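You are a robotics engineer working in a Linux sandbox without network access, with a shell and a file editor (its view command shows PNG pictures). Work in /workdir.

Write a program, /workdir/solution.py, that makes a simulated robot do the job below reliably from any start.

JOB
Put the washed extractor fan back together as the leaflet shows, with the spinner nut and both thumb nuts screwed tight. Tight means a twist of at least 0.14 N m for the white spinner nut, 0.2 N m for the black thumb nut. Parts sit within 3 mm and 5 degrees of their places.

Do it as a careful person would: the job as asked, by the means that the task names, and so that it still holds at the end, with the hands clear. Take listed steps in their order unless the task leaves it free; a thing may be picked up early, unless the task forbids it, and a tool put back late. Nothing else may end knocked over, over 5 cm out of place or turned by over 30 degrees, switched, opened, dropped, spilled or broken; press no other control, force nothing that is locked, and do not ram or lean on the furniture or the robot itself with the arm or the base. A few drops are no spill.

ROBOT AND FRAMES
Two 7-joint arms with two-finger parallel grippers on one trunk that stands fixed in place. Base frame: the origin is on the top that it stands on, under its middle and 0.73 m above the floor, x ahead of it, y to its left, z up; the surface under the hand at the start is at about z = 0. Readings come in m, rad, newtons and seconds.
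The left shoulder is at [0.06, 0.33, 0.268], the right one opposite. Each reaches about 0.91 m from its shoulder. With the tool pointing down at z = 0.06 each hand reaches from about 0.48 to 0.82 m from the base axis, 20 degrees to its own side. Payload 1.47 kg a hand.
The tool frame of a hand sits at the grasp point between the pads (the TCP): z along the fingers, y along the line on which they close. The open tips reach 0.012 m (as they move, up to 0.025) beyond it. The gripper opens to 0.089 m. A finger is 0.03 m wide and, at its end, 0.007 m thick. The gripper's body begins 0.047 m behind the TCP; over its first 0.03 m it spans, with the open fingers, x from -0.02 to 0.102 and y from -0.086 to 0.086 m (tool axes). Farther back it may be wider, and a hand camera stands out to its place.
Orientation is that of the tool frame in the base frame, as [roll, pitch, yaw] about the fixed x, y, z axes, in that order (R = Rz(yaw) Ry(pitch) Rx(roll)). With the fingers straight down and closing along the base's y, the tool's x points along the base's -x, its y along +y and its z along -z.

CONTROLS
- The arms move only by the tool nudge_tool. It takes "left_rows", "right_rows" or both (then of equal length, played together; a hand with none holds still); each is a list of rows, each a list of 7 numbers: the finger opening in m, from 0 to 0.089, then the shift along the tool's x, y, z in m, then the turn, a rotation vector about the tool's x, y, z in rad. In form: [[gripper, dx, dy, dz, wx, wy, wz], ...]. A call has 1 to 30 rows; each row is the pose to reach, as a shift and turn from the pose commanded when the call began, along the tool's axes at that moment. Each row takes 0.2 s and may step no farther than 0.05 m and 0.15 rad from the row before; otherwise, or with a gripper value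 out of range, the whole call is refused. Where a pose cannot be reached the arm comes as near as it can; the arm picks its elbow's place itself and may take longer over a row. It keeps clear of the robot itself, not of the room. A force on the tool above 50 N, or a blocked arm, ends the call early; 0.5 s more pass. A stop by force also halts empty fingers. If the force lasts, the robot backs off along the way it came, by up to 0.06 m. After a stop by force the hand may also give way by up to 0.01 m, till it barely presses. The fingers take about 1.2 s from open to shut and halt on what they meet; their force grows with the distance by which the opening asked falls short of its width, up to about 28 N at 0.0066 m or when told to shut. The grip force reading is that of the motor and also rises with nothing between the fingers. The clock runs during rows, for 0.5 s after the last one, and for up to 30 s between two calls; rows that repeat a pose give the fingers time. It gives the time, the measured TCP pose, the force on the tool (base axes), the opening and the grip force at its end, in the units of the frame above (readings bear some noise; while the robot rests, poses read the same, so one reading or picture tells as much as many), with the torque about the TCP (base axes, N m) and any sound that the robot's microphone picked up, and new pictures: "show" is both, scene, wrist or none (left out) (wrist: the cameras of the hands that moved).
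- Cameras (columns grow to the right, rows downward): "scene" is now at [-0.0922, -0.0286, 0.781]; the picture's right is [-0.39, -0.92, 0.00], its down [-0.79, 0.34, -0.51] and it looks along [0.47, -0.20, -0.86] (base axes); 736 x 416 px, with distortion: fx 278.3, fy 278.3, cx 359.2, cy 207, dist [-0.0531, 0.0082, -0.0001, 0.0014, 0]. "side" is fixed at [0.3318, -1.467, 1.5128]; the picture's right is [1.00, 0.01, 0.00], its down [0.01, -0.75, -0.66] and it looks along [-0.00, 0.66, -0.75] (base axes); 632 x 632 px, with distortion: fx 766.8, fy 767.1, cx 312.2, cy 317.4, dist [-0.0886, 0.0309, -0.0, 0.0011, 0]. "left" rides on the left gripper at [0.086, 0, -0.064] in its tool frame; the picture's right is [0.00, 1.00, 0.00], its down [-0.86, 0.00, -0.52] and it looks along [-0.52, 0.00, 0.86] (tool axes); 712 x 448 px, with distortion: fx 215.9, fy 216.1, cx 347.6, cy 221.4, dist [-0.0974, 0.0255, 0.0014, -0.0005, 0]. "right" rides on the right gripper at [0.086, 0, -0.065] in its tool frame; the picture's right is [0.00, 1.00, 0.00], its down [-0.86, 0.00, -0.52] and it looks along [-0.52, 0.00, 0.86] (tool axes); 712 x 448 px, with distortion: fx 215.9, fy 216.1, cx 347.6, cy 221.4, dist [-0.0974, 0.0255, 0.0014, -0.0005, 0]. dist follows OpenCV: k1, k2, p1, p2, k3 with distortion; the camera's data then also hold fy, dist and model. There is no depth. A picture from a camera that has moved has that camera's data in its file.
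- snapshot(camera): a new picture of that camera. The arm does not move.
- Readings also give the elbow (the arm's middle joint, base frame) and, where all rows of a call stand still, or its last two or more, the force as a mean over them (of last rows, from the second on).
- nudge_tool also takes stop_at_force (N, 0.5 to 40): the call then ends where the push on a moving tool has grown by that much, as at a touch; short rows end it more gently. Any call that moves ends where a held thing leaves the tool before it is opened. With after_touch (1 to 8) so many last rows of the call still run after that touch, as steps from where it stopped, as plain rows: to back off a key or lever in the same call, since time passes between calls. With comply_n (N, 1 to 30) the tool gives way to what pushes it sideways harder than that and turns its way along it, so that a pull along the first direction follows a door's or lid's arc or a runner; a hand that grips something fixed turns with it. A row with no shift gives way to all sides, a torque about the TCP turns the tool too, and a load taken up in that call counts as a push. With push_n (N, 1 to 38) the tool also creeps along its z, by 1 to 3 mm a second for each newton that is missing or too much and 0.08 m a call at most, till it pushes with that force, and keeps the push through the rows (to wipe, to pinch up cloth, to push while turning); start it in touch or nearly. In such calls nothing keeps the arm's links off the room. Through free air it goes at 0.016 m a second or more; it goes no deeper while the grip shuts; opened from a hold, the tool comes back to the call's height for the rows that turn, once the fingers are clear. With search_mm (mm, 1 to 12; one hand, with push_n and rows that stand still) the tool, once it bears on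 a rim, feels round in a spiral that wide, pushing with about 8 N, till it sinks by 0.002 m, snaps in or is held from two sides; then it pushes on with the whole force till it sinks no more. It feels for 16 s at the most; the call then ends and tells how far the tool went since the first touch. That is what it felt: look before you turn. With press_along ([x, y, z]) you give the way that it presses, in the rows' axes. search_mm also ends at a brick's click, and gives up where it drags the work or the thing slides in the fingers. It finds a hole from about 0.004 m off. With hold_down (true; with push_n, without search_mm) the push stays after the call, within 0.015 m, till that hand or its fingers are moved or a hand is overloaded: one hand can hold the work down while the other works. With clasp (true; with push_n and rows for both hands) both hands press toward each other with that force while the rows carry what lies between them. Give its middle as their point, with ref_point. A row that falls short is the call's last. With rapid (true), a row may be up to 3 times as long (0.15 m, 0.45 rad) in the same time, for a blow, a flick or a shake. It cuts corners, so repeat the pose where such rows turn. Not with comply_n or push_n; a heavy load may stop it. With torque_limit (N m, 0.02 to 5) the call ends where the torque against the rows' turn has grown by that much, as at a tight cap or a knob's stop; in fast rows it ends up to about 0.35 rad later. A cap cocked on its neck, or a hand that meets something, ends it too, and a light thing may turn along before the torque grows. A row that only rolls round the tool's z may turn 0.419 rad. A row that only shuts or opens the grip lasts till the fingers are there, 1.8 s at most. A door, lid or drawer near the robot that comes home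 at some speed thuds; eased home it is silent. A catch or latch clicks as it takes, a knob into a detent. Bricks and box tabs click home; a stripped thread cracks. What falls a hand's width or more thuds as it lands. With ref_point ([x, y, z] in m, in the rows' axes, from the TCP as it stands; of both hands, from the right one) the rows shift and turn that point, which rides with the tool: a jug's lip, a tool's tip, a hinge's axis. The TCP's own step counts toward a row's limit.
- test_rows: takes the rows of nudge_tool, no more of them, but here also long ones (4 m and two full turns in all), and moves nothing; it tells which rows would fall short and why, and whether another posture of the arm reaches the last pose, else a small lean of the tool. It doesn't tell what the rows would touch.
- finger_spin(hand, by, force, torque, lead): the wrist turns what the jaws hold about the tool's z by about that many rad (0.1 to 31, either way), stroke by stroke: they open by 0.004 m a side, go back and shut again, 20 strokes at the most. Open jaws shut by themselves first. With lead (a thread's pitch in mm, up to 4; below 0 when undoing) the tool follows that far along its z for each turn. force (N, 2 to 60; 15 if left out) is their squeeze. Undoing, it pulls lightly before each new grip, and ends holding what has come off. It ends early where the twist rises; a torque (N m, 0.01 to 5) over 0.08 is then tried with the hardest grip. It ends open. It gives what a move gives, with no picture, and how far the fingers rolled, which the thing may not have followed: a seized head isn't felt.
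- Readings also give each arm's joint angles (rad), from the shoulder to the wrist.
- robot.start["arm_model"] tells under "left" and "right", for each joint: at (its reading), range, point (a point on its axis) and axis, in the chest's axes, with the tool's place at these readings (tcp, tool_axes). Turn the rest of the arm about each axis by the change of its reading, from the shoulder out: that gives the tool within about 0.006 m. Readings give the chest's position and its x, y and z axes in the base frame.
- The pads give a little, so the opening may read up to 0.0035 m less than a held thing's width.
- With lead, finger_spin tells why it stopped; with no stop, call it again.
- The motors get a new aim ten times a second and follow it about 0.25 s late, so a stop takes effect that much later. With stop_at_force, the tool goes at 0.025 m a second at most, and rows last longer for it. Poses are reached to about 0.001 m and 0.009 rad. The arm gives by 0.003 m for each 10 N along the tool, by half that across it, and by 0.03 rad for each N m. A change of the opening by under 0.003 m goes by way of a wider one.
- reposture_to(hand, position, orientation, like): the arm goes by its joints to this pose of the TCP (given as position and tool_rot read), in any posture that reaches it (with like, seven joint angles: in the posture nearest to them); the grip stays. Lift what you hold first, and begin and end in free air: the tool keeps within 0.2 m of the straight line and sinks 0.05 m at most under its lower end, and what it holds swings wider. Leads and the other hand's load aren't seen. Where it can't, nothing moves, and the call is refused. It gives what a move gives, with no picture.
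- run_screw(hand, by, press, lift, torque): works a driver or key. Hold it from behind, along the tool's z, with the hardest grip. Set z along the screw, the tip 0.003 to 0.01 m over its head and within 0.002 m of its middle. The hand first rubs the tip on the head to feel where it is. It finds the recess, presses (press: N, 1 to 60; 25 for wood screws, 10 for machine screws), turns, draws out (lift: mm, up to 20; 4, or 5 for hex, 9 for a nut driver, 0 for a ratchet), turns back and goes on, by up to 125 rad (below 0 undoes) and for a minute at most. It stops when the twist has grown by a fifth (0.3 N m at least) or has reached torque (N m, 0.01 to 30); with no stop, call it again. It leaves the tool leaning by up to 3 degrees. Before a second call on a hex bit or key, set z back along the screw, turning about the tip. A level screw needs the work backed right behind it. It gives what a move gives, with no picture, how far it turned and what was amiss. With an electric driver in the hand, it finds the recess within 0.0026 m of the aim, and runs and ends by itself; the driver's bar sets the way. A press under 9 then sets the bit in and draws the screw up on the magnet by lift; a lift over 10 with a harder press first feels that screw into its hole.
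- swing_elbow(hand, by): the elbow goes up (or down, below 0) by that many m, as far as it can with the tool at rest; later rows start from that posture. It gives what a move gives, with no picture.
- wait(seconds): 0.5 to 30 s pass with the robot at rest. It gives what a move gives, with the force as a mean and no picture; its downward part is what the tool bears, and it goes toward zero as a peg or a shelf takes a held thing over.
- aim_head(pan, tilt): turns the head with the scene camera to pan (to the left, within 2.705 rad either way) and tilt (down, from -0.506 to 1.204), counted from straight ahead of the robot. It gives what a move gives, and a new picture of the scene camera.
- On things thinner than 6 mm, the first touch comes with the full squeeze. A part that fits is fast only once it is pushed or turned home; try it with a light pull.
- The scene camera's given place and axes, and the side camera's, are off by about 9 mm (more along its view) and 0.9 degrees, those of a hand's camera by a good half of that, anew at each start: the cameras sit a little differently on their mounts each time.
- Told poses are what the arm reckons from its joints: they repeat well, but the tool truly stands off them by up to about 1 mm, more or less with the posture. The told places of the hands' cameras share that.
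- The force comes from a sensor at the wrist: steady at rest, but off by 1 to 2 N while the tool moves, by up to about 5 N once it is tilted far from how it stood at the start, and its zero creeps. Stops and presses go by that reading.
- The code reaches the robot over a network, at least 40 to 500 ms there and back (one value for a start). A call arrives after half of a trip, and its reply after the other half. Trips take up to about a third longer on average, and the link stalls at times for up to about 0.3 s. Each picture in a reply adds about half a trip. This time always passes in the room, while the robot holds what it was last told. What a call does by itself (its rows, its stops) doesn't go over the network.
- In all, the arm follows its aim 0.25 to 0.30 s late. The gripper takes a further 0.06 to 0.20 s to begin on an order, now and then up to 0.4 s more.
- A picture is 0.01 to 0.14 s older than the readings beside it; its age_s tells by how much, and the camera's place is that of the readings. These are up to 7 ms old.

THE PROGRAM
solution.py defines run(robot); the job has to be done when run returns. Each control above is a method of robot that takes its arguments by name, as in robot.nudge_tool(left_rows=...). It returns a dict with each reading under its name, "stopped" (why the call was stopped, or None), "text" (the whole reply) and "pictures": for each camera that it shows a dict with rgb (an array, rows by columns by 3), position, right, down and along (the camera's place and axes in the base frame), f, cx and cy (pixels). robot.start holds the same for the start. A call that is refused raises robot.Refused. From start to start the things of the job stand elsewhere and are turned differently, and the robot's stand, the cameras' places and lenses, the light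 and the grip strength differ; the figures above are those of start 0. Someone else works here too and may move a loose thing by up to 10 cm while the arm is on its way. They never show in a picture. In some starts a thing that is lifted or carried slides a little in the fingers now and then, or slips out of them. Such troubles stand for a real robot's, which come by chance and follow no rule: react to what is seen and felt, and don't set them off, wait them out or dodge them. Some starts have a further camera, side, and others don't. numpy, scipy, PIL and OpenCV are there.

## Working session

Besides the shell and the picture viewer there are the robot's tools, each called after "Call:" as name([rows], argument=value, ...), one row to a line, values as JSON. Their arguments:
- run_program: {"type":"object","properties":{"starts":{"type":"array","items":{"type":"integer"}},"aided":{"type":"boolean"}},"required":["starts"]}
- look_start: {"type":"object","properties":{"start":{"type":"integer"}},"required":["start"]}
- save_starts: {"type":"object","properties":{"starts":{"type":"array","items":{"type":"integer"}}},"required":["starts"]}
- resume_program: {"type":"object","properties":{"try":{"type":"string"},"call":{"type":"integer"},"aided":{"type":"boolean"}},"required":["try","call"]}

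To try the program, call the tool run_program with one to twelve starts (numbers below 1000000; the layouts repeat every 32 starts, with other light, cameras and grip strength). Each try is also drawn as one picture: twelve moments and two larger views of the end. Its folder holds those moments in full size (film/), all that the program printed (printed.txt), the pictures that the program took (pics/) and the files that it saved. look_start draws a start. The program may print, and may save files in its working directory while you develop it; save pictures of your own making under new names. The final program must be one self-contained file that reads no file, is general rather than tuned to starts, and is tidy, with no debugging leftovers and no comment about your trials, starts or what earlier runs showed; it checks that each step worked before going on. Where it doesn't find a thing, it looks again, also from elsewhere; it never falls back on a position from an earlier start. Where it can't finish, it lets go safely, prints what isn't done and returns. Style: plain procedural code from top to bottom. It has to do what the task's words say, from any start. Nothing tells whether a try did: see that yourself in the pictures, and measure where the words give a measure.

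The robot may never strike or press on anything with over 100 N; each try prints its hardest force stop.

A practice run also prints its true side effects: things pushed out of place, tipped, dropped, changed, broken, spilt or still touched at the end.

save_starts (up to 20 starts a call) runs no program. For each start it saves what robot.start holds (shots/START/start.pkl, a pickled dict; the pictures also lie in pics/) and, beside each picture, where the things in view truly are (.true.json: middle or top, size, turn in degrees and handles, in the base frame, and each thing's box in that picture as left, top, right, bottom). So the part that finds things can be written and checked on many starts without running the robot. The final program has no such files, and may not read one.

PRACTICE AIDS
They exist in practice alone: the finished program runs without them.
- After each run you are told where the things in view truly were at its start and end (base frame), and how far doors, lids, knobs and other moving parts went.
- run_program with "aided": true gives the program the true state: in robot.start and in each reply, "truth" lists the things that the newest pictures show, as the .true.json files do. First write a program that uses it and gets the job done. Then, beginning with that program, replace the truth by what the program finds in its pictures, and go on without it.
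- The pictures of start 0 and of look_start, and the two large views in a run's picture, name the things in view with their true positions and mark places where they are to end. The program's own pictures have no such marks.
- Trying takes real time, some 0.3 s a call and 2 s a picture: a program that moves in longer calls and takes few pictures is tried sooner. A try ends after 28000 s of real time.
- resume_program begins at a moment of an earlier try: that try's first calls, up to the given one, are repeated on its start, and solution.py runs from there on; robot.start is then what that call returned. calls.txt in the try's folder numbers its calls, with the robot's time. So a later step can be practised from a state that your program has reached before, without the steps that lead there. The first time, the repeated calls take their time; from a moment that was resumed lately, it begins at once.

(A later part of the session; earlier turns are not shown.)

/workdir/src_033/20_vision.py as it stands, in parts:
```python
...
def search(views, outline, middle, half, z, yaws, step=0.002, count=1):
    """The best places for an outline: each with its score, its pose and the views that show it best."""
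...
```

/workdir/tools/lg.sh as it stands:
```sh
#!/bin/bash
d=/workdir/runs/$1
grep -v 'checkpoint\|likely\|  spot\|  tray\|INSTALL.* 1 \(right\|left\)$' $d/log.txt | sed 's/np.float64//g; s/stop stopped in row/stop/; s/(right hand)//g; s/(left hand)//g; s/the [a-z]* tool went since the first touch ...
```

```bash
cd /workdir && for s in 64 82 69; do echo == $s; grep "spun\|pulled\|turned" runs/033_start$s/log.txt | sed 's/the twist at the wrist rose to the torque asked for/TQ/g; s/the force on the tool passed its limit at 50 N (the readings are from after the stop); the commanded pose is now the measured one/F50/g; s/stops so far: //' | cut -c1-230; done; sed -n 1105,1152p runs/033_start69/calls_full.txt | grep -E "##|right_pos|right_ft|stopped|gap" | cut -c1-200; grep -A8 "INSTALL propeller 0" runs/033_start69/log.txt | cut -c1-200
```

```text
== 64
[169 c105 v27]   turned [ 322.2 -200.9   73.5  -68.5] [ 323.1 -201.4  102.1  -68.5] F[-2.9  3.4  3.3] M[ 0.05 -0.02  0.03] gap 31.4 grip 28.1 stop None
[170 c106 v27]   pulled [ 322.2 -200.9   73.5  -68.6] [ 323.1 -201.4  102.1  -68.6] F[-2.6  3.4  1.7] M[ 0.1  -0.04  0.02] gap 31.4 grip 28.1 stop stopped in row 1 (right hand): the force on the tool changed
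[238 c110 v27]   spun [ 322.5 -200.6   92.2 -178.8] F[-0.5 -0.3  0.5] M[ 0.02 -0.09 -0.01] gap 47.4 grip 0.1 stop None fingers rolled: 17.628 | strokes: 7 17.628
[302 c111 v27]   spun [ 322.8 -200.4   92.  -179.1] F[-0.1 -0.5  0.4] M[ 0.06 -0.02 -0.01] gap 46.6 grip 0.0 stop None fingers rolled: 12.566 | strokes: 7 12.566
[338 c112 v27]   spun [ 322.9 -201.    92.3  -33.7] F[ 0.  -0.1  0.4] M[0.01 0.   0.  ] gap 47.7 grip 0.1 stop TQ fingers rolled: 4.503 | strokes: 4 | stopped: TQ 4.503
[351 c113 v27]   spun [ 323.  -201.    92.2  -36.3] F[-0.5 -0.4  0.7] M[ 0.05 -0.08 -0.01] gap 47.4 grip 0.1 stop TQ fingers rolled: 0.017 | strokes: 2 | stopped: TQ 0.017
[798 c370 v85]   turned [ 321.8 -299.4  108.2  -68.2] [ 323.  -299.7  139.6  -68.2] F[-6.9  2.5  4.4] M[ 0.12 -0.16  0.04] gap 26.6 grip 28.0 stop None
[799 c371 v85]   pulled [ 321.8 -299.4  108.2  -68.2] [ 323.  -299.7  139.6  -68.2] F[-3.3  1.7  1.7] M[ 0.07  0.05 -0.01] gap 26.6 grip 28.2 stop stopped in row 1 (right hand): the force on the tool changed
[862 c375 v85]   spun [ 322.8 -298.6  133.7  -41.6] F[-0.7  0.2  0.7] M[-0.03 -0.1  -0.01] gap 40.0 grip 0.0 stop None fingers rolled: 12.95 | strokes: 7 12.95
[868 c376 v85]   spun [ 321.7 -299.4  133.8 -148.4] F[-3.3 -1.7  1.7] M[ 0.07 -0.13  0.01] gap 25.2 grip 28.3 stop the force on the tool passed its limit at 50 N (the readings 1, the hardest at 50 N | stopped: F50 | fingers rolled
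[930 c377 v85]   spun [ 322.1 -299.3  133.3  -41.9] F[-0.7  0.3  0.7] M[-0.03 -0.11 -0.01] gap 38.5 grip 0.0 stop None 1, the hardest at 50 N | fingers rolled: 11.624 | strokes: 7 11.624
[949 c378 v85]   spun [ 321.2 -299.9  133.4 -148.1] F[-6.9 -2.2  5.4] M[-0.2  -0.23  0.  ] gap 25.2 grip 28.4 stop the force on the tool passed its limit at 50 N (the readings 2, the hardest at 50 N | stopped: F50 | fingers rolled
[984 c379 v85]   spun [ 322.1 -299.9  133.     1.6] F[-1.   0.   0.4] M[ 0.01 -0.14 -0.02] gap 38.5 grip 0.0 stop TQ 2, the hardest at 50 N | fingers rolled: 4.555 | strokes: 4 | stopped: TQ 4.555
[996 c380 v85]   spun [ 322.4 -300.   132.8   -8. ] F[-0.7 -0.3  0.7] M[ 0.06 -0.1  -0.02] gap 38.5 grip 0.0 stop TQ 2, the hardest at 50 N | fingers rolled: 0.017 | strokes: 2 | stopped: TQ 0.017
[1036 c400 v89]   turned [ 323.1 -103.6  107.8  -68.2] [ 323.3 -103.4  139.   -68.2] F[-2.6  4.5  2.8] M[ 0.07  0.04 -0.01] gap 25.2 grip 28.2 stop None
[1036 c401 v89]   pulled [ 323.  -103.5  107.8  -68.4] [ 323.3 -103.5  139.   -68.4] F[ 0.8  4.3 -1.2] M[-0.04  0.02 -0.03] gap 25.2 grip 27.6 stop stopped in row 1 (right hand): the force on the tool changed
[1103 c406 v89]   spun [ 322.8 -103.5  133.  -158.6] F[-0.8 -0.2  1.4] M[ 0.06 -0.13 -0.02] gap 38.1 grip 0.1 stop None 2, the hardest at 50 N | fingers rolled: 17.279 | strokes: 7 17.279
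[1168 c407 v89]   spun [ 322.8 -103.3  133.5 -172.6] F[-0.8  0.   1. ] M[ 0.02 -0.1  -0.02] gap 38.5 grip 0.0 stop None 2, the hardest at 50 N | fingers rolled: 15.708 | strokes: 7 15.708
[1194 c408 v89]   spun [ 322.8 -102.6  133.5 -116.4] F[-1.3 -0.3  1. ] M[ 0.03 -0.15 -0.02] gap 38.1 grip 0.0 stop TQ 2, the hardest at 50 N | fingers rolled: 2.461 | strokes: 3 | stopped: TQ 2.461
[1206 c409 v89]   spun [ 322.8 -102.5  133.3 -120.4] F[-1.2 -0.3  0.8] M[-0.01 -0.06 -0.03] gap 38.1 grip 0.1 stop TQ 2, the hardest at 50 N | fingers rolled: 0.017 | strokes: 2 | stopped: TQ 0.017
== 82
[128 c80 v23]   turned [ 328.  -201.1   73.3  -69. ] [ 329.4 -201.2  101.5  -69. ] F[-5.6  3.4  3.2] M[0.11 0.14 0.03] gap 32.0 grip 21.0 stop None
[130 c81 v23]   pulled [ 328.  -201.1   73.3  -69.2] [ 329.4 -201.2  101.5  -69.2] F[-3.4  2.1  1.1] M[0.05 0.   0.  ] gap 32.0 grip 21.0 stop stopped in row 1 (right hand): the force on the tool changed
[199 c86 v23]   spun [ 328.6 -200.2   91.4 -179.7] F[ 0.1 -0.2  0. ] M[0.02 0.02 0.  ] gap 48.0 grip 0.0 stop None fingers rolled: 17.628 | strokes: 7 17.628
[261 c87 v23]   spun [ 328.8 -200.1   91.4 -169.9] F[ 0.1 -0.2 -0.2] M[0.02 0.02 0.  ] gap 48.0 grip 0.0 stop None fingers rolled: 12.392 | strokes: 7 12.392
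[297 c88 v23]   spun [ 328.4 -200.1   90.7  -30.9] F[0.1 0.  0. ] M[0.   0.01 0.  ] gap 48.0 grip 0.1 stop TQ fingers rolled: 4.485 | strokes: 4 | stopped: TQ 4.485
[310 c89 v23]   spun [ 328.  -199.9   90.7  -32.3] F[ 0.   0.  -0.2] M[0.   0.01 0.  ] gap 47.6 grip 0.1 stop TQ fingers rolled: 0.017 | strokes: 2 | stopped: TQ 0.017
[1029 c477 v112]   turned [ 328.3 -298.   108.2  -68.8] [ 329.5 -297.5  139.7  -68.8] F[-2.5 -3.5  3.5] M[0.03 0.   0.04] gap 26.8 grip 20.6 stop None
[1030 c478 v112]   pulled [ 328.2 -298.   108.2  -68.8] [ 329.4 -297.5  139.7  -68.8] F[-0.8 -3.3  0.4] M[-0.03 -0.02  0.03] gap 26.8 grip 22.0 stop stopped in row 1 (right hand): the force on the tool changed
[1043 c482 v112]   spun [ 329.  -297.8  136.2 -124.8] F[-0.1  0.2 -0.3] M[-0.01  0.02  0.01] gap 40.8 grip 0.1 stop the force on the tool passed its limit at 50 N (the readings 1, the hardest at 50 N | stopped: F50 | fingers rolle
[1105 c483 v112]   spun [ 329.3 -297.1  134.1  174.7] F[ 0.2  0.  -0.2] M[0.02 0.02 0.02] gap 38.4 grip 0.1 stop None 1, the hardest at 50 N | fingers rolled: 16.755 | strokes: 6 16.755
[1166 c484 v112]   spun [ 329.6 -295.9  132.4  174.1] F[-0.1 -0.1 -0.1] M[ 0.04 -0.03  0.  ] gap 38.4 grip 0.1 stop None 1, the hardest at 50 N | fingers rolled: 15.708 | strokes: 6 15.708
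[1189 c485 v112]   spun [ 328.9 -297.1  132.  -107. ] F[ 0.3 -0.2 -0.1] M[0.04 0.02 0.01] gap 38.4 grip 0.1 stop TQ 1, the hardest at 50 N | fingers rolled: 1.466 | strokes: 3 | stopped: TQ 1.466
[1202 c486 v112]   spun [ 329.  -297.   131.8 -108.4] F[ 0.3 -0.1 -0.2] M[0.03 0.03 0.01] gap 38.4 grip 0.0 stop TQ 1, the hardest at 50 N | fingers rolled: 0.017 | strokes: 2 | stopped: TQ 0.017
[1246 c510 v118]   turned [ 323.5 -101.1  107.4  -68.5] [324.6 -99.2 138.2 -68.5] F[-6.7 -2.7  4.3] M[-0.05  0.23  0.02] gap 26.8 grip 21.3 stop None
[1247 c511 v118]   pulled [ 323.5 -101.   107.4  -68.6] [324.6 -99.2 138.2 -68.6] F[-3.8 -2.   1.7] M[0.1  0.04 0.01] gap 26.8 grip 21.0 stop stopped in row 1 (right hand): the force on the tool changed
[1313 c516 v118]   spun [ 324.7 -100.2  133.3 -149. ] F[ 0.3  0.1 -0.3] M[0.   0.03 0.01] gap 40.8 grip 0.0 stop None 1, the hardest at 50 N | fingers rolled: 14.207 | strokes: 7 14.207
[1373 c517 v118]   spun [ 324.7 -100.2  133.   -40.7] F[ 0.3 -0.3 -0.4] M[0.06 0.03 0.01] gap 40.8 grip 0.0 stop None 1, the hardest at 50 N | fingers rolled: 11.484 | strokes: 6 11.484
[1432 c518 v118]   spun [325.  -99.9 132.4   1.8] F[ 0.5 -0.2 -0.6] M[0.04 0.05 0.  ] gap 40.4 grip 0.1 stop TQ 1, the hardest at 50 N | fingers rolled: 10.123 | strokes: 8 | stopped: TQ 10.123
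[1444 c519 v118]   spun [ 325.5 -100.1  132.2   -1.5] F[ 0.5 -0.2 -0.6] M[0.05 0.05 0.  ] gap 38.4 grip 0.0 stop TQ 1, the hardest at 50 N | fingers rolled: 0.017 | strokes: 2 | stopped: TQ 0.017
== 69
[225 c103 v25]   turned [ 329.  -202.    72.4  -66.3] [ 329.3 -197.9  100.9  -66.3] F[-1.2 -1.3  2.9] M[0.07 0.06 0.03] gap 31.3 grip 25.6 stop None
[226 c104 v25]   pulled [ 329.  -202.    72.4  -66.3] [ 329.3 -197.9  100.9  -66.3] F[ 0.3 -0.4 -1. ] M[0.06 0.01 0.  ] gap 31.3 grip 25.9 stop stopped in row 1 (right hand): the force on the tool changed
[296 c107 v25]   spun [ 328.9 -200.4   92.4 -176.7] F[ 0.1  0.  -1.3] M[0.01 0.02 0.  ] gap 45.6 grip 0.0 stop None 1, the hardest at 50 N | fingers rolled: 17.628 | strokes: 7 17.628
[359 c108 v25]   spun [ 329.6 -200.4   90.6 -177.1] F[ 0.  -0.2 -1.4] M[0.03 0.   0.  ] gap 46.5 grip 0.0 stop None 1, the hardest at 50 N | fingers rolled: 12.566 | strokes: 7 12.566
[397 c109 v25]   spun [ 329.1 -200.5   91.   -23.5] F[-0.2 -0.3 -2. ] M[ 0.02 -0.02  0.  ] gap 46.8 grip 0.1 stop TQ 1, the hardest at 50 N | fingers rolled: 4.503 | strokes: 4 | stopped: TQ 4.503
[410 c110 v25]   spun [ 329.  -200.4   91.   -26.3] F[-0.4  0.1 -1.4] M[-0.02 -0.06  0.  ] gap 46.8 grip 0.0 stop TQ 1, the hardest at 50 N | fingers rolled: 0.017 | strokes: 2 | stopped: TQ 0.017
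[969 c371 v83]   turned [ 328.3 -298.5  107.8  -69.4] [ 327.4 -294.3  139.3  -69.4] F[-5.9 -5.1  3.9] M[-0.08 -0.05  0.02] gap 26.7 grip 26.0 stop None
[970 c372 v83]   pulled [ 328.3 -298.5  107.8  -69.5] [ 327.4 -294.3  139.3  -69.5] F[-0.7 -2.9 -0.6] M[-0.04  0.02  0.  ] gap 26.7 grip 26.1 stop stopped in row 1 (right hand): the force on the tool changed
[1041 c376 v83]   spun [ 328.8 -298.4  132.8  171.4] F[ 0.1  0.2 -1.2] M[-0.05  0.01  0.02] gap 88.7 grip 0.1 stop None 1, the hardest at 50 N | fingers rolled: 14.661 | strokes: 6 14.661
[1108 c377 v83]   spun [ 328.6 -298.4  132.5  159.6] F[ 0.2  0.1 -0.8] M[-0.02  0.04  0.03] gap 40.3 grip 0.1 stop None 1, the hardest at 50 N | fingers rolled: 15.708 | strokes: 7 15.708
[1154 c378 v83]   spun [ 327.7 -298.1  133.4  -90. ] F[ 0.4  0.6 -0.8] M[-0.1   0.05  0.02] gap 40.3 grip 0.0 stop TQ 1, the hardest at 50 N | fingers rolled: 6.231 | strokes: 6 | stopped: TQ 6.231
[1167 c379 v83]   spun [ 327.8 -298.   133.3  -92.9] F[ 0.1  0.1 -0.9] M[-0.03  0.02  0.03] gap 38.4 grip 0.0 stop TQ 1, the hardest at 50 N | fingers rolled: 0.017 | strokes: 2 | stopped: TQ 0.017
[1205 c397 v87]   turned [ 329.2 -101.4  106.4  -68.3] [ 329.2 -101.5  138.   -68.3] F[-1.3 -0.6  2.2] M[-0.03  0.07  0.04] gap 24.8 grip 26.2 stop None
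[1206 c398 v87]   pulled [ 329.2 -101.4  106.4  -68.3] [ 329.2 -101.5  138.   -68.3] F[ 0.2  0.2 -1.3] M[-0.01  0.05 -0.01] gap 24.8 grip 25.4 stop stopped in row 1 (right hand): the force on the tool changed
[1272 c401 v87]   spun [ 329.3 -102.6  133.9 -159.2] F[ 0.4  0.2 -1.2] M[-0.03  0.06  0.01] gap 38.4 grip 0.0 stop None 1, the hardest at 50 N | fingers rolled: 17.279 | strokes: 7 17.279
[1349 c402 v87]   spun [ 329.5 -102.2  132.7  -37.9] F[ 0.5  0.8 -0.5] M[-0.13  0.08  0.03] gap 58.9 grip 0.2 stop None 1, the hardest at 50 N | fingers rolled: 14.469 | strokes: 7 14.469
[1376 c403 v87]   spun [ 329.  -102.3  132.6  -70.3] F[ 0.1  0.4 -0.2] M[-0.08  0.05  0.02] gap 40.3 grip 0.0 stop TQ 1, the hardest at 50 N | fingers rolled: 4.608 | strokes: 4 | stopped: TQ 4.608
[1388 c404 v87]   spun [ 328.8 -102.5  132.5  -71.7] F[ 0.4  0.7 -0.6] M[-0.12  0.07  0.02] gap 38.4 grip 0.1 stop TQ 1, the hardest at 50 N | fingers rolled: 0.017 | strokes: 2 | stopped: TQ 0.017
left_finger_gap: 0.0887
right_position: [0.2643, -0.4139, 0.0425]
right_ft_force: [0.2, 0.0, -0.6]
right_finger_gap: 0.0499
## 74 nudge_tool {'right_rows': '1 rows, last [ 0.  0.  0. -0. -0. -0. -0.]'} 
left_finger_gap: 0.0887
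right_position: [0.2652, -0.414, 0.043]
right_ft_force: [0.4, 0.1, -0.9]
right_finger_gap: 0.0384
stopped in row 1 (right hand): the force on the tool passed its limit at 50 N (the readings are from after the stop); the commanded pose is now the measured one
## 75 nudge_tool {'right_rows': '1 rows, last [ 0.      0.      0.     -0.0095 -0.      0.     -0.    ]'} 
[134 c66 v18] INSTALL propeller 0 None
[134 c66 v18] likely propeller [(np.float64(1.22), [264.1, -414.1]), (np.float64(0.53), [254.5, -422.9]), (np.float64(0.33), [282.3, -418.8]), (np.float64(0.31), [303.8, -432.2])]
[142 c68 v19]   tray [ 309.  -508.4    0.     0. ] 0.94
[142 c68 v19]   spot propeller 0.81 [ 264.1 -413.7    1.8   -0. ] 0.9 0.55 
[142 c69 v19]   choice 1.0 [ 264.1 -413.7    1.8  -60. ] [  0.    0.  -38.5   0.    0.    0. ] 0 of 134
[147 c71 v20]   hover [ 264.2 -414.2    3.9  -60. ] 0.85 truth [([266, -415], [4, 30], 0.0, 0)]
[152 c74 v20]   shut [ 265.2 -414.    43.   -59.9] F[ 0.4  0.1 -0.9] M[0.   0.04 0.  ] gap 38.4 grip 25.0 stop stopped in row 1 (right hand): the force on the tool passed 
[153 c75 v20]   load 0.4
[156 c76 v20] INSTALL propeller 1 right
```

```bash
cd /workdir && for s in 87 95; do echo == $s; grep "track\|INSTALL.* 0 None\|frame \|spun" runs/033_start$s/log.txt | sed 's/the twist at the wrist rose to the torque asked for/TQ/g; s/truth//' | cut -c1-150; done
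```

```text
== 87
[0 c0 v-1] INSTALL collar 0 None
[61 c30 v12] frame right [379.2  50.9   0.   -0.1] [ 0.3 -0.2  2.8 -0.7 -0.1  0.3]
[100 c48 v17]   track [379.   50.9   0.   -0.1] 0.88 192  [([357, 50], [0, 114], 0.0, 0)]
[117 c55 v18]   track [379.2  50.9   0.   -0.1] 0.89 192  [([358, 50], [0, 114], 0.0, 0)]
[117 c55 v18] INSTALL propeller 0 None
[140 c67 v21]   track [379.1  51.    0.   -0.1] 0.83 192  [([358, 50], [0, 114], 0.0, 0)]
[151 c73 v22]   track [379.3  51.    0.   -0.1] 0.88 192  [([358, 50], [0, 114], 0.0, 0)]
[151 c73 v22] INSTALL spinner nut 0 None
[177 c85 v25]   track [379.3  51.    0.   -0.1] 0.81 192  [([358, 50], [0, 114], 0.0, 0)]
[257 c94 v25]   spun [ 379.4   50.6   93.  -138.9] F[ 0.   0.2 -0.1] M[-0.03  0.   -0.01] gap 45.6 grip 0.2 stop None fingers rolled: 16.93 | strokes:
[322 c95 v25]   spun [ 378.8   49.9   90.9 -138.7] F[0.2 0.1 0.1] M[ 0.    0.03 -0.01] gap 46.8 grip 0.2 stop None fingers rolled: 15.708 | strokes: 6
[348 c96 v25]   spun [378.9  50.6  90.9 -72.2] F[ 0.  -0.1 -0.1] M[ 0.02 -0.01 -0.01] gap 46.8 grip 0.0 stop TQ fingers rolled: 2.304 | strokes: 3 | s
[361 c97 v25]   spun [378.9  50.8  90.9 -73.7] F[ 0.  -0.1  0. ] M[ 0.02  0.   -0.01] gap 48.0 grip 0.0 stop TQ fingers rolled: 0.017 | strokes: 2 | s
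[363 c99 v26]   track [379.1  50.8   0.   -0.2] 0.95 192  [([357, 50], [0, 114], 0.0, 0)]
[363 c99 v26] INSTALL oil trap 0 None
[392 c113 v29]   track [379.1  50.8   0.   -0. ] 0.86 192  [([357, 50], [0, 114], 0.0, 0)]
[403 c118 v30]   track [378.9  51.1   0.   -0.1] 0.79 192  [([357, 50], [0, 114], 0.0, 0)]
[403 c118 v30] INSTALL panel 0 None
[446 c140 v40] frame left [379.5  49.2   0.    0.2] [ 1.2 -5.6 -6.  -0.7  0.4 -0.2]
[474 c152 v43]   track [379.2  49.3   0.    0.1] 0.98 58  [([357, 50], [0, 114], 0.0, 0)]
[486 c159 v44] INSTALL slat 0 None
[527 c176 v47]   track [377.8  50.3   0.   -0.1] 0.65 122  [([357, 50], [0, 114], 0.0, 0)]
[537 c182 v48]   track [378.6  50.5   0.    0.3] 0.62 124  [([357, 50], [0, 114], 0.0, 0)]
[537 c182 v48] INSTALL slat 0 None
[571 c196 v51]   track [378.8  50.4   0.    0.1] 0.66 153  [([357, 50], [0, 114], 0.0, 0)]
[581 c203 v52]   track [378.7  50.6   0.    0.2] 0.75 152  [([357, 50], [0, 114], 0.0, 0)]
[581 c203 v52] INSTALL slat 0 None
[615 c217 v55]   track [378.7  50.4   0.    0.2] 0.65 183  [([357, 50], [0, 114], 0.0, 0)]
[627 c224 v56]   track [379.6  50.8   0.    0.2] 0.74 182  [([357, 50], [0, 114], 0.0, 0)]
[627 c224 v56] INSTALL slat 0 None
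[662 c238 v59]   track [379.6  50.7   0.    0.1] 0.65 204  [([357, 50], [0, 114], 0.0, 0)]
[672 c245 v60]   track [379.7  50.9   0.    0.2] 0.68 208  [([357, 50], [0, 114], 0.0, 0)]
[672 c245 v60] INSTALL slat 0 None
[707 c261 v63]   track [379.6  51.    0.    0.2] 0.56 243  [([357, 50], [0, 114], 0.0, 0)]
[720 c268 v64]   track [380.4  51.1   0.   -0.1] 0.6 242  [([358, 50], [0, 114], 0.0, 0)]
[720 c268 v64] INSTALL slat 0 None
[751 c282 v67]   track [380.5  51.1   0.   -0.1] 0.64 273  [([358, 50], [0, 114], 0.0, 0)]
[764 c290 v68]   track [380.2  51.2   0.   -0.1] 0.66 272  [([358, 50], [0, 114], 0.0, 0)]
[764 c290 v68] INSTALL slat 0 None
[796 c304 v71]   track [380.3  51.3   0.   -0.1] 0.59 301  [([358, 50], [0, 114], 0.0, 0)]
[805 c310 v72]   track [380.2  51.    0.   -0.1] 0.65 297  [([358, 50], [0, 114], 0.0, 0)]
[805 c310 v72] INSTALL clamp bar 0 None
[842 c325 v75]   track [380.7  49.    0.    0.2] 0.75 244  [([358, 50], [0, 114], 0.0, 0)]
[856 c333 v76]   track [380.6  48.3   0.    0.3] 0.67 294  [([358, 50], [0, 114], 0.0, 0)]
[856 c333 v76] INSTALL clamp bar 0 None
[887 c345 v79]   track [380.8  48.7   0.    0.2] 0.76 290  [([358, 50], [0, 114], 0.0, 0)]
[896 c350 v80]   track [381.   49.2   0.    0.2] 0.78 340  [([358, 50], [0, 114], 0.0, 0)]
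[896 c350 v80] INSTALL thumb nut 0 None
[959 c378 v85]   track [380.6  50.8   0.   -0.2] 0.67 418  [([358, 50], [0, 114], 0.0, 0)]
[1046 c389 v85]   spun [ 378.9  -47.4  135.7 -108.5] F[-0.5  0.   1.4] M[ 0.05 -0.07 -0.03] gap 40.7 grip 0.0 stop None fingers rolled: 16.406 | strok
[1112 c390 v85]   spun [ 378.6  -47.8  136.8 -108.8] F[-0.1  0.   1.1] M[ 0.05 -0.07 -0.02] gap 40.5 grip 0.0 stop None fingers rolled: 15.708 | strok
[1148 c391 v85]   spun [378.4 -48.4 136.2  60.4] F[-0.2 -0.1  0.5] M[ 0.04 -0.07 -0.02] gap 39.6 grip 0.0 stop TQ fingers rolled: 3.7 | strokes: 4 | s
[1160 c392 v85]   spun [378.2 -48.6 136.   50.3] F[-0.3 -0.1  0.7] M[ 0.03 -0.05 -0.01] gap 39.2 grip 0.0 stop TQ fingers rolled: 0.017 | strokes: 2 |
[1162 c394 v86]   track [380.3  51.2   0.   -0.1] 0.65 412  [([357, 50], [0, 114], 0.0, 0)]
[1162 c394 v86] INSTALL thumb nut 0 None
[1200 c412 v91]   track [379.8  50.6   0.   -0.2] 0.73 447  [([357, 50], [0, 114], 0.0, 0)]
[1284 c421 v91]   spun [ 378.8  147.5  133.5 -108.8] F[-0.2  0.   0.4] M[ 0.   -0.04 -0.01] gap 40.0 grip 0.0 stop None fingers rolled: 16.406 | strok
[1358 c422 v91]   spun [ 373.9  143.2  136.1 -109.1] F[-0.3 -0.1  0.6] M[ 0.02 -0.03 -0.01] gap 87.6 grip 0.0 stop None fingers rolled: 15.708 | strok
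[1396 c423 v91]   spun [375.3 146.8 136.3  57.2] F[-0.2 -0.1  0.5] M[ 0.02 -0.02 -0.01] gap 38.4 grip 0.1 stop TQ fingers rolled: 4.119 | strokes: 4 |
[1409 c424 v91]   spun [375.4 147.  136.1  55.9] F[-0.3  0.1  0.7] M[ 0.   -0.04 -0.01] gap 38.4 grip 0.0 stop TQ fingers rolled: 0.017 | strokes: 2 |
[1410 c426 v92]   track [384.1  50.9   0.    4.9] 0.7 456  [([362, 47], [0, 114], 5.0, 0)]
== 95
[0 c0 v-1] INSTALL collar 0 None
[50 c29 v12] frame right [328.1  -0.3   0.    0.2] [-1.1  3.2 -0.9 -0.5  0.   0.3]
[77 c43 v15]   track [328.3  -1.    0.    0.2] 0.91 192  [([307, 0], [0, 114], 0.0, 0)]
[85 c48 v16]   track [328.2  -1.2   0.    0.3] 0.88 192  [([307, 0], [0, 114], 0.0, 0)]
[85 c48 v16] INSTALL propeller 0 None
[106 c60 v19]   track [328.2  -1.3   0.    0.2] 0.79 192  [([307, 0], [0, 114], 0.0, 0)]
[114 c65 v20]   track [328.3  -1.1   0.    0.2] 0.9 192  [([308, 0], [0, 114], 0.0, 0)]
[114 c65 v20] INSTALL spinner nut 0 None
[138 c77 v23]   track [328.4  -1.    0.    0.2] 0.75 192  [([308, 0], [0, 114], 0.0, 0)]
[215 c85 v23]   spun [ 328.1   -0.2   90.7 -108.1] F[-0.1  0.   0.1] M[0.   0.   0.01] gap 47.2 grip 0.1 stop None fingers rolled: 16.406 | strokes: 6
[282 c86 v23]   spun [328.1   0.5  90.5 -98.1] F[ 0.2 -0.1  0.1] M[0.02 0.04 0.02] gap 47.2 grip 0.0 stop None fingers rolled: 15.533 | strokes: 6 15.
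[319 c87 v23]   spun [328.2   0.2  90.5 114.8] F[ 0.   0.3 -0.3] M[-0.04  0.01  0.  ] gap 46.8 grip 0.1 stop TQ fingers rolled: 3.595 | strokes: 4 | s
[332 c88 v23]   spun [328.    0.5  90.5 112.7] F[ 0.1  0.2 -0.1] M[-0.03  0.03  0.01] gap 46.0 grip 0.2 stop TQ fingers rolled: 0.017 | strokes: 2 | s
[334 c90 v24]   track [328.5  -0.7   0.    0.2] 0.87 192  [([307, 0], [0, 114], 0.0, 0)]
[334 c90 v24] INSTALL oil trap 0 None
[364 c104 v27]   track [328.5  -0.9   0.    0.1] 0.79 179  [([307, 0], [0, 114], 0.0, 0)]
[378 c112 v28]   track [328.2  -0.9   0.    0.1] 0.92 192  [([307, 0], [0, 114], 0.0, 0)]
[378 c112 v28] INSTALL panel 0 None
[414 c134 v38] frame left [329.5   0.7   0.   -0. ] [-6.7  5.8  2.1  0.1  0.6 -0.1]
[441 c146 v41]   track [329.5   1.1   0.   -0.1] 0.98 60  [([307, 0], [0, 114], 0.0, 0)]
[459 c153 v42] INSTALL slat 0 None
[497 c171 v45]   track [328.1  -1.    0.    0.8] 0.56 122  [([307, 0], [0, 114], 0.0, 0)]
[514 c178 v46]   track [329.8  -1.7   0.    0.1] 0.54 124  [([307, 0], [0, 114], 0.0, 0)]
[514 c178 v46] INSTALL slat 0 None
[546 c192 v49]   track [329.3  -0.7   0.    0.4] 0.49 153  [([307, 0], [0, 114], 0.0, 0)]
[555 c199 v50]   track [328.8  -1.1   0.    0.4] 0.58 152  [([307, 0], [0, 114], 0.0, 0)]
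[555 c199 v50] INSTALL slat 0 None
[589 c217 v53]   track [328.6  -1.3   0.    0.6] 0.5 182  [([307, 0], [0, 114], 0.0, 0)]
[604 c224 v54]   track [328.9  -0.8   0.   -0. ] 0.66 182  [([307, 0], [0, 114], 0.0, 0)]
[604 c224 v54] INSTALL slat 0 None
[634 c238 v57]   track [328.4  -0.5   0.    0.1] 0.56 204  [([307, 0], [0, 114], 0.0, 0)]
[644 c245 v58]   track [328.6  -0.7   0.    0.1] 0.62 208  [([307, 0], [0, 114], 0.0, 0)]
[644 c245 v58] INSTALL slat 0 None
[673 c259 v61]   track [328.2  -0.2   0.    0.1] 0.69 243  [([307, 0], [0, 114], 0.0, 0)]
[682 c265 v62]   track [328.   -0.3   0.    0. ] 0.59 242  [([307, 0], [0, 114], 0.0, 0)]
[682 c265 v62] INSTALL slat 0 None
[712 c279 v65]   track [328.3  -0.5   0.   -0.1] 0.68 273  [([307, 0], [0, 114], 0.0, 0)]
[724 c286 v66]   track [328.7   0.3   0.    0.6] 0.61 272  [([307, 0], [0, 114], 0.0, 0)]
[724 c286 v66] INSTALL slat 0 None
[756 c300 v69]   track [328.5   0.7   0.    0.7] 0.58 301  [([307, 0], [0, 114], 0.0, 0)]
[764 c306 v70]   track [329.6   0.3   0.    0.2] 0.62 297  [([307, 0], [0, 114], 0.0, 0)]
[764 c306 v70] INSTALL clamp bar 0 None
[800 c320 v73]   track [330.7   1.4   0.   -0.1] 0.72 249  [([307, 0], [0, 114], 0.0, 0)]
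[814 c327 v74]   track [330.7   1.2   0.   -0.2] 0.61 296  [([307, 0], [0, 114], 0.0, 0)]
[814 c327 v74] INSTALL clamp bar 0 None
[843 c339 v77]   track [330.8   1.5   0.   -0.1] 0.68 292  [([307, 0], [0, 114], 0.0, 0)]
[858 c346 v78]   track [330.1   1.9   0.    0.2] 0.72 340  [([307, 0], [0, 114], 0.0, 0)]
[858 c346 v78] INSTALL thumb nut 0 None
[891 c361 v81]   track [328.6   0.7   0.    0.5] 0.63 419  [([307, 0], [0, 114], 0.0, 0)]
[974 c373 v81]   spun [ 327.9  -97.7  132.9 -158.7] F[-0.2 -0.1  0. ] M[ 0.03 -0.01  0.01] gap 38.0 grip 0.0 stop None fingers rolled: 17.279 | stroke
[1057 c374 v81]   spun [328.5 -97.8 132.8 -60. ] F[-0.7 -0.2 -0.2] M[ 0.03 -0.08  0.01] gap 38.4 grip 0.0 stop None fingers rolled: 14.713 | strokes: 
[1084 c375 v81]   spun [328.5 -97.6 132.5 -32.1] F[-0.6 -0.3  0. ] M[ 0.05 -0.06  0.01] gap 38.4 grip 0.0 stop TQ fingers rolled: 3.438 | strokes: 4 |
[1096 c376 v81]   spun [328.6 -97.8 132.6 -33.6] F[-0.3 -0.1 -0.1] M[ 0.03 -0.03  0.01] gap 38.4 grip 0.1 stop TQ fingers rolled: 0.017 | strokes: 2 |
[1098 c378 v82]   track [329.   -1.    0.    0.5] 0.59 411  [([307, 0], [0, 114], 0.0, 0)]
[1098 c378 v82] INSTALL thumb nut 0 None
[1130 c392 v86]   track [329.5  -0.7   0.    0.5] 0.65 449  [([307, 0], [0, 114], 0.0, 0)]
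[1206 c400 v86]   spun [328.   97.9 134.2 -98.5] F[-0.5 -0.3 -0.2] M[ 0.05 -0.06  0.01] gap 38.0 grip 0.0 stop None fingers rolled: 16.232 | strokes: 
[1268 c401 v86]   spun [328.8  99.  131.6 -98.9] F[-0.7 -0.2 -0.2] M[ 0.01 -0.09  0.01] gap 38.0 grip 0.0 stop None fingers rolled: 15.708 | strokes: 
[1319 c402 v86]   spun [323.6  93.5 135.5  78.6] F[-0.9 -0.1  0.1] M[ 0.01 -0.11  0.01] gap 87.6 grip 0.0 stop TQ fingers rolled: 4.032 | strokes: 4 |
[1332 c403 v86]   spun [323.1  92.8 135.9  75.3] F[-0.2 -0.1  0.7] M[ 0.01 -0.08  0.02] gap 38.0 grip 0.0 stop TQ fingers rolled: 0.017 | strokes: 2 |
[1334 c405 v87]   track [330.8  -2.1   0.    1.7] 0.08 456  [([333, -7], [0, 114], 17.0, 0)]
```

```bash
cd /workdir && show(){ awk -v a="## $2 " -v b="## $3 " 'index($0,a)==1{p=1} index($0,b)==1{p=0} p' runs/033_start$1/calls_full.txt | grep -v "^left\|chest\|head pan\|elbow\|joints allow" | cut -c1-330; }; show 95 401 404; echo; show 87 422 423; echo; show 64 375 379 | grep -v "ft_force\|moment"; show 82 482 483
```

```text
## 401 finger_spin {'hand': 'right', 'by': 31, 'force': 15, 'torque': 0.27, 'lead': 0.01} 
 time_s: 1268.5
right_position: [0.3288, 0.099, 0.1316]
right_tool_rot: [3.128, -0.007, -1.726]
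right_ft_force: [-0.7, -0.2, -0.2]
right_mean force: [-0.74, -0.61, -0.41]
right_moment: [0.01, -0.09, 0.01]
right_finger_gap: 0.038
right_grip_force: 0.0
right_joint angles: [0.855, 0.244, 0.161, 2.028, -0.038, 0.885, 2.763]
fingers rolled: 15.708
strokes: 6
## 402 finger_spin {'hand': 'right', 'by': 31, 'force': 15, 'torque': 0.27, 'lead': 0.01} 
 time_s: 1319.3
right_position: [0.3236, 0.0935, 0.1355]
right_tool_rot: [-3.134, 0.002, 1.372]
right_ft_force: [-0.9, -0.1, 0.1]
right_mean force: [-0.81, -0.09, 0.08]
right_moment: [0.01, -0.11, 0.01]
right_finger_gap: 0.0876
right_grip_force: 0.0
right_joint angles: [0.52, 0.237, 0.515, 2.059, -0.143, 0.883, -0.257]
fingers rolled: 4.032
strokes: 4
stopped: the twist at the wrist rose to the torque asked for
## 403 finger_spin {'hand': 'right', 'by': 31, 'force': 15, 'torque': 0.27, 'lead': 0.01} 
 time_s: 1332.2
right_position: [0.3231, 0.0928, 0.1359]
right_tool_rot: [-3.133, 0.003, 1.314]
right_ft_force: [-0.2, -0.1, 0.7]
right_mean force: [-0.48, -0.13, 0.47]
right_moment: [0.01, -0.08, 0.02]
right_finger_gap: 0.038
right_grip_force: 0.0
right_joint angles: [0.525, 0.234, 0.51, 2.063, -0.136, 0.883, -0.202]
fingers rolled: 0.017
strokes: 2
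stopped: the twist at the wrist rose to the torque asked for

## 422 finger_spin {'hand': 'right', 'by': 31, 'force': 15, 'torque': 0.27, 'lead': 0.01} 
 time_s: 1357.6
right_position: [0.3739, 0.1432, 0.1361]
right_tool_rot: [-3.128, 0.017, -1.905]
right_ft_force: [-0.3, -0.1, 0.6]
right_mean force: [-0.38, -0.09, -0.1]
right_moment: [0.02, -0.03, -0.01]
right_finger_gap: 0.0876
right_grip_force: 0.0
right_joint angles: [1.052, 0.403, -0.073, 1.787, 0.024, 0.932, 2.876]
fingers rolled: 15.708
strokes: 6

## 375 finger_spin {'hand': 'right', 'by': 31, 'force': 15, 'torque': 0.27, 'lead': 0.01} 
 time_s: 862.1
right_position: [0.3228, -0.2986, 0.1337]
right_tool_rot: [3.136, 0.005, -0.726]
right_mean force: [-0.6, -0.03, 0.69]
right_finger_gap: 0.04
right_grip_force: 0.0
right_joint angles: [-0.061, -0.613, 0.192, 2.862, 0.141, 0.897, 0.733]
fingers rolled: 12.95
strokes: 7
## 376 finger_spin {'hand': 'right', 'by': 31, 'force': 15, 'torque': 0.27, 'lead': 0.01} 
 time_s: 868.5
right_position: [0.3217, -0.2994, 0.1338]
right_tool_rot: [3.133, -0.011, -2.59]
right_finger_gap: 0.0252
right_grip_force: 28.3
right_joint angles: [-0.429, -0.696, 0.572, 2.843, 0.438, 0.972, 2.356]
stops so far: 1, the hardest at 50 N
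stopped: the force on the tool passed its limit at 50 N (the readings are from after the stop); the commanded pose is now the measured one
fingers rolled: 1.85
strokes: 2
## 377 finger_spin {'hand': 'right', 'by': 31, 'force': 15, 'torque': 0.27, 'lead': 0.01} 
 time_s: 930.3
right_position: [0.3221, -0.2993, 0.1333]
right_tool_rot: [-3.141, 0.028, -0.731]
right_mean force: [-0.79, 0.02, 0.69]
right_finger_gap: 0.0385
right_grip_force: 0.0
right_joint angles: [-0.061, -0.602, 0.175, 2.855, 0.15, 0.908, 0.719]
stops so far: 1, the hardest at 50 N
fingers rolled: 11.624
strokes: 7
## 378 finger_spin {'hand': 'right', 'by': 31, 'force': 15, 'torque': 0.27, 'lead': 0.01} 
 time_s: 949.0
right_position: [0.3212, -0.2999, 0.1334]
right_tool_rot: [3.112, -0.011, -2.585]
right_finger_gap: 0.0252
right_grip_force: 28.4
right_joint angles: [-0.422, -0.679, 0.546, 2.84, 0.429, 0.977, 2.344]
stops so far: 2, the hardest at 50 N
stopped: the force on the tool passed its limit at 50 N (the readings are from after the stop); the commanded pose is now the measured one
fingers rolled: 4.869
strokes: 3
## 482 finger_spin {'hand': 'right', 'by': 31, 'force': 15, 'torque': 0.27, 'lead': 0.01} 
 time_s: 1042.8
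right_position: [0.329, -0.2978, 0.1362]
right_tool_rot: [3.14, 0.005, -2.178]
right_ft_force: [-0.1, 0.2, -0.3]
right_moment: [-0.01, 0.02, 0.01]
right_finger_gap: 0.0408
right_grip_force: 0.1
right_joint angles: [-0.333, -0.649, 0.473, 2.836, 0.358, 0.93, 2.012]
stops so far: 1, the hardest at 50 N
stopped: the force on the tool passed its limit at 50 N (the readings are from after the stop); the commanded pose is now the measured one
fingers rolled: 2.094
strokes: 2
```

```bash
cd /workdir && for d in runs/033_* runs/027_*; do echo "== $d"; grep "spun" $d/log.txt | awk '{print}' | sed 's/the twist at the wrist rose to the torque asked for/TQ/g' | python3 -c "
import sys,re
o=[]
for l in sys.stdin:
    m=re.search(r'spun \[\s*(\S+)\s+(\S+)\s+(\S+)\s+(\S+?)\s*\].*gap (\S+)',l); r=re.search(r'rolled: (\S+)',l); k=re.search(r'strokes: (\d+)',l)
    if float(m[3])>120: o.append(f'z{m[3]} g{m[5]} r{float(r[1]):.1f}/{k[1]}'+('F!' if 'force on the tool' in l else '')+(' TQ' if 'TQ' in l else ''))
print(' | '.join(o))"; done
```

```text
== runs/033_start104
z133. g38.1 r16.4/6 | z131.5 g38.1 r15.7/6 | z131.8 g38.1 r3.8/4 TQ | z131.7 g38.1 r0.0/2 TQ | z136.7 g59.1 r16.2/6 | z135.2 g38.4 r15.7/6 | z134.3 g37.5 r4.2/4 TQ | z134.1 g39.3 r0.0/2 TQ
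== runs/033_start35
z134.2 g38.0 r17.8/7 | z132.9 g38.0 r15.7/6 | z133.1 g38.0 r2.6/3 TQ | z132.8 g38.0 r0.0/2 TQ | z133.9 g38.0 r17.3/7 | z132.5 g38.3 r15.7/6 | z132.4 g38.0 r2.6/3 TQ | z132.5 g38.0 r0.0/2 TQ
== runs/033_start64
z133.7 g40.0 r12.9/7 | z133.8 g25.2 r1.9/2F! | z133.3 g38.5 r11.6/7 | z133.4 g25.2 r4.9/3F! | z133. g38.5 r4.6/4 TQ | z132.8 g38.5 r0.0/2 TQ | z133. g38.1 r17.3/7 | z133.5 g38.5 r15.7/7 | z133.5 g38.1 r2.5/3 TQ | z133.3 g38.1 r0.0/2 TQ
== runs/033_start69
z132.8 g88.7 r14.7/6 | z132.5 g40.3 r15.7/7 | z133.4 g40.3 r6.2/6 TQ | z133.3 g38.4 r0.0/2 TQ | z133.9 g38.4 r17.3/7 | z132.7 g58.9 r14.5/7 | z132.6 g40.3 r4.6/4 TQ | z132.5 g38.4 r0.0/2 TQ
== runs/033_start71
z133.9 g39.1 r18.0/7 | z132.4 g38.4 r14.0/7 | z132.6 g38.4 r3.6/6 TQ | z132.6 g38.4 r0.0/2 TQ | z132.2 g38.1 r17.3/7 | z133.2 g57.7 r11.3/6 | z132.7 g40.3 r7.4/5 TQ | z132.9 g38.4 r0.0/2 TQ
== runs/033_start76
z132.5 g38.1 r17.8/7 | z132.4 g38.1 r15.7/6 | z133.4 g38.3 r2.5/3 TQ | z133.2 g38.3 r0.0/2 TQ | z134.8 g60.8 r17.3/7 | z137.2 g40.8 r15.7/6 | z136.5 g40.5 r3.2/4 TQ | z136.4 g38.3 r0.0/2 TQ
== runs/033_start78
z135.2 g40.9 r17.8/7 | z135.3 g40.9 r15.7/6 | z136.3 g40.3 r3.2/4 TQ | z136. g38.4 r0.0/2 TQ | z132.4 g38.1 r17.3/7 | z132.5 g38.1 r15.7/6 | z132.3 g38.4 r2.6/3 TQ | z132.1 g38.4 r0.0/2 TQ
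== runs/033_start82
z136.2 g40.8 r2.1/2F! | z134.1 g38.4 r16.8/6 | z132.4 g38.4 r15.7/6 | z132. g38.4 r1.5/3 TQ | z131.8 g38.4 r0.0/2 TQ | z133.3 g40.8 r14.2/7 | z133. g40.8 r11.5/6 | z132.4 g40.4 r10.1/8 TQ | z132.2 g38.4 r0.0/2 TQ
== runs/033_start83
z134.7 g39.3 r16.2/6 | z133.4 g38.0 r15.7/6 | z132.2 g38.5 r3.8/4 TQ | z132.1 g38.5 r0.0/2 TQ | z135.1 g40.8 r16.2/6 | z134.9 g60.7 r15.7/6 | z135. g40.5 r4.1/4 TQ | z134.8 g38.5 r0.0/2 TQ
== runs/033_start84
z132.3 g38.0 r17.3/7 | z132.9 g38.4 r15.7/6 | z132.5 g38.4 r2.5/3 TQ | z132.2 g38.4 r0.0/2 TQ | z135.9 g40.8 r16.1/6 | z134.4 g40.4 r15.9/6 | z134.6 g39.2 r4.3/4 TQ | z134.3 g38.4 r0.0/2 TQ
== runs/033_start87
z135.7 g40.7 r16.4/6 | z136.8 g40.5 r15.7/6 | z136.2 g39.6 r3.7/4 TQ | z136. g39.2 r0.0/2 TQ | z133.5 g40.0 r16.4/6 | z136.1 g87.6 r15.7/6 | z136.3 g38.4 r4.1/4 TQ | z136.1 g38.4 r0.0/2 TQ
== runs/033_start95
z132.9 g38.0 r17.3/7 | z132.8 g38.4 r14.7/8 | z132.5 g38.4 r3.4/4 TQ | z132.6 g38.4 r0.0/2 TQ | z134.2 g38.0 r16.2/6 | z131.6 g38.0 r15.7/6 | z135.5 g87.6 r4.0/4 TQ | z135.9 g38.0 r0.0/2 TQ
== runs/027_start1

== runs/027_start12
== runs/027_start19
== runs/027_start3
Traceback (most recent call last):
  File "<string>", line 6, in <module>
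    if float(m[3])>120: o.append(f'z{m[3]} g{m[5]} r{float(r[1]):.1f}/{k[1]}'+('F!' if 'force on the tool' in l else '')+(' TQ' if 'TQ' in l else ''))
             ~^^^
TypeError: 'NoneType' object is not subscriptable
Traceback (most recent call last):
  File "<string>", line 6, in <module>
    if float(m[3])>120: o.append(f'z{m[3]} g{m[5]} r{float(r[1]):.1f}/{k[1]}'+('F!' if 'force on the tool' in l else '')+(' TQ' if 'TQ' in l else ''))
             ~^^^
TypeError: 'NoneType' object is not subscriptable
```

```bash
cd /workdir && tools/lg.sh 033_start78 200 | awk '/INSTALL spinner nut 0/{p=1} /INSTALL spinner nut 4/{p=0} p' ; grep -n "blocked" runs/033_start78/calls_full.txt | head -3 | cut -c1-200; n=$(grep -n "blocked" runs/033_start78/calls_full.txt | head -1 | cut -d: -f1); sed -n "$((n-32)),$((n))p" runs/033_start78/calls_full.txt | grep -v "^left\|chest\|head pan" | cut -c1-400
```

```text
[108 c66 v20] INSTALL spinner nut 0 None
[114 c69 v21] choice 1.16 [132.7 -394.9 -3.2 -30.] [4.8 0. -30.7 0. -30.1 -0.] 0 of 5
[119 c70 v21] TROUBLE the right hand was stopped on its way (stopped in row 19 : the arm was blocked (arm near the robot's body); the commanded pose is now the measured one) [136.7 -397.3 126.1 -29.7]
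[119 c70 v21] INSTALL spinner nut 1 None
[123 c73 v22] choice 1.16 [133.7 -396.1 -1.1 -30.] [4.8 0. -30.7 0. -30.1 -0.] 0 of 6
[128 c74 v22] TROUBLE the right hand was stopped on its way (stopped in row 19 : the arm was blocked (arm near the robot's body); the commanded pose is now the measured one) [137.5 -399.2 126.8 -29.9]
[128 c74 v22] INSTALL spinner nut 2 None
[132 c77 v23] choice 1.01 [134.8 -397.3 1.6 -30.] [1.4 0. -30.7 0. -34.4 -0.] 0 of 19
[137 c78 v23] TROUBLE the right hand was stopped on its way (stopped in row 19 : the arm was blocked (arm near the robot's body); the commanded pose is now the measured one) [136. -397.8 130. -30.1] F
[137 c78 v23] INSTALL spinner nut 3 None
[142 c81 v24] choice 1.18 [132.9 -394.2 -3.5 -30.] [4.8 0. -30.7 0. -30.1 -0.] 0 of 4
[146 c82 v24] TROUBLE the right hand was stopped on its way (stopped in row 18 : the arm was blocked (arm near the robot's body); the commanded pose is now the measured one) [137.7 -397.1 137.1 -30.2]
1052:stopped in row 19 (right hand): the arm was blocked (arm near the robot's body); the commanded pose is now the measured one
1103:stopped in row 19 (right hand): the arm was blocked (arm near the robot's body); the commanded pose is now the measured one
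1154:stopped in row 19 (right hand): the arm was blocked (arm near the robot's body); the commanded pose is now the measured one
right_elbow: [-0.0199, -0.154, 0.4941]
right joints allow a turn about the tool's z of: [2.443, -5.934]
## 68 snapshot {'camera': 'right'} 
 
## 69 test_rows {'right_rows': '20 rows, last [ 0.089   0.0405  0.1381  0.1474 -0.4654 -0.3779 -1.7289]'} 
 every row is in reach
## 70 nudge_tool {'right_rows': '19 rows, last [ 0.044   0.0404  0.1381  0.1094 -0.4654 -0.3779 -1.7289]'} 
 time_s: 119.3
right_position: [0.1367, -0.3973, 0.1261]
right_tool_rot: [-3.138, 0.539, -0.518]
right_ft_force: [0.1, -1.0, -0.3]
right_moment: [0.12, 0.02, -0.06]
right_finger_gap: 0.044
right_grip_force: 0.0
right_joint angles: [-0.607, -0.737, -0.007, 2.951, -0.049, 1.464, -0.073]
right_elbow: [-0.0701, -0.2398, 0.5199]
right joints allow a turn about the tool's z of: [0.524, 0.0]
stops so far: 1
stopped in row 19 (right hand): the arm was blocked (arm near the robot's body); the commanded pose is now the measured one
```

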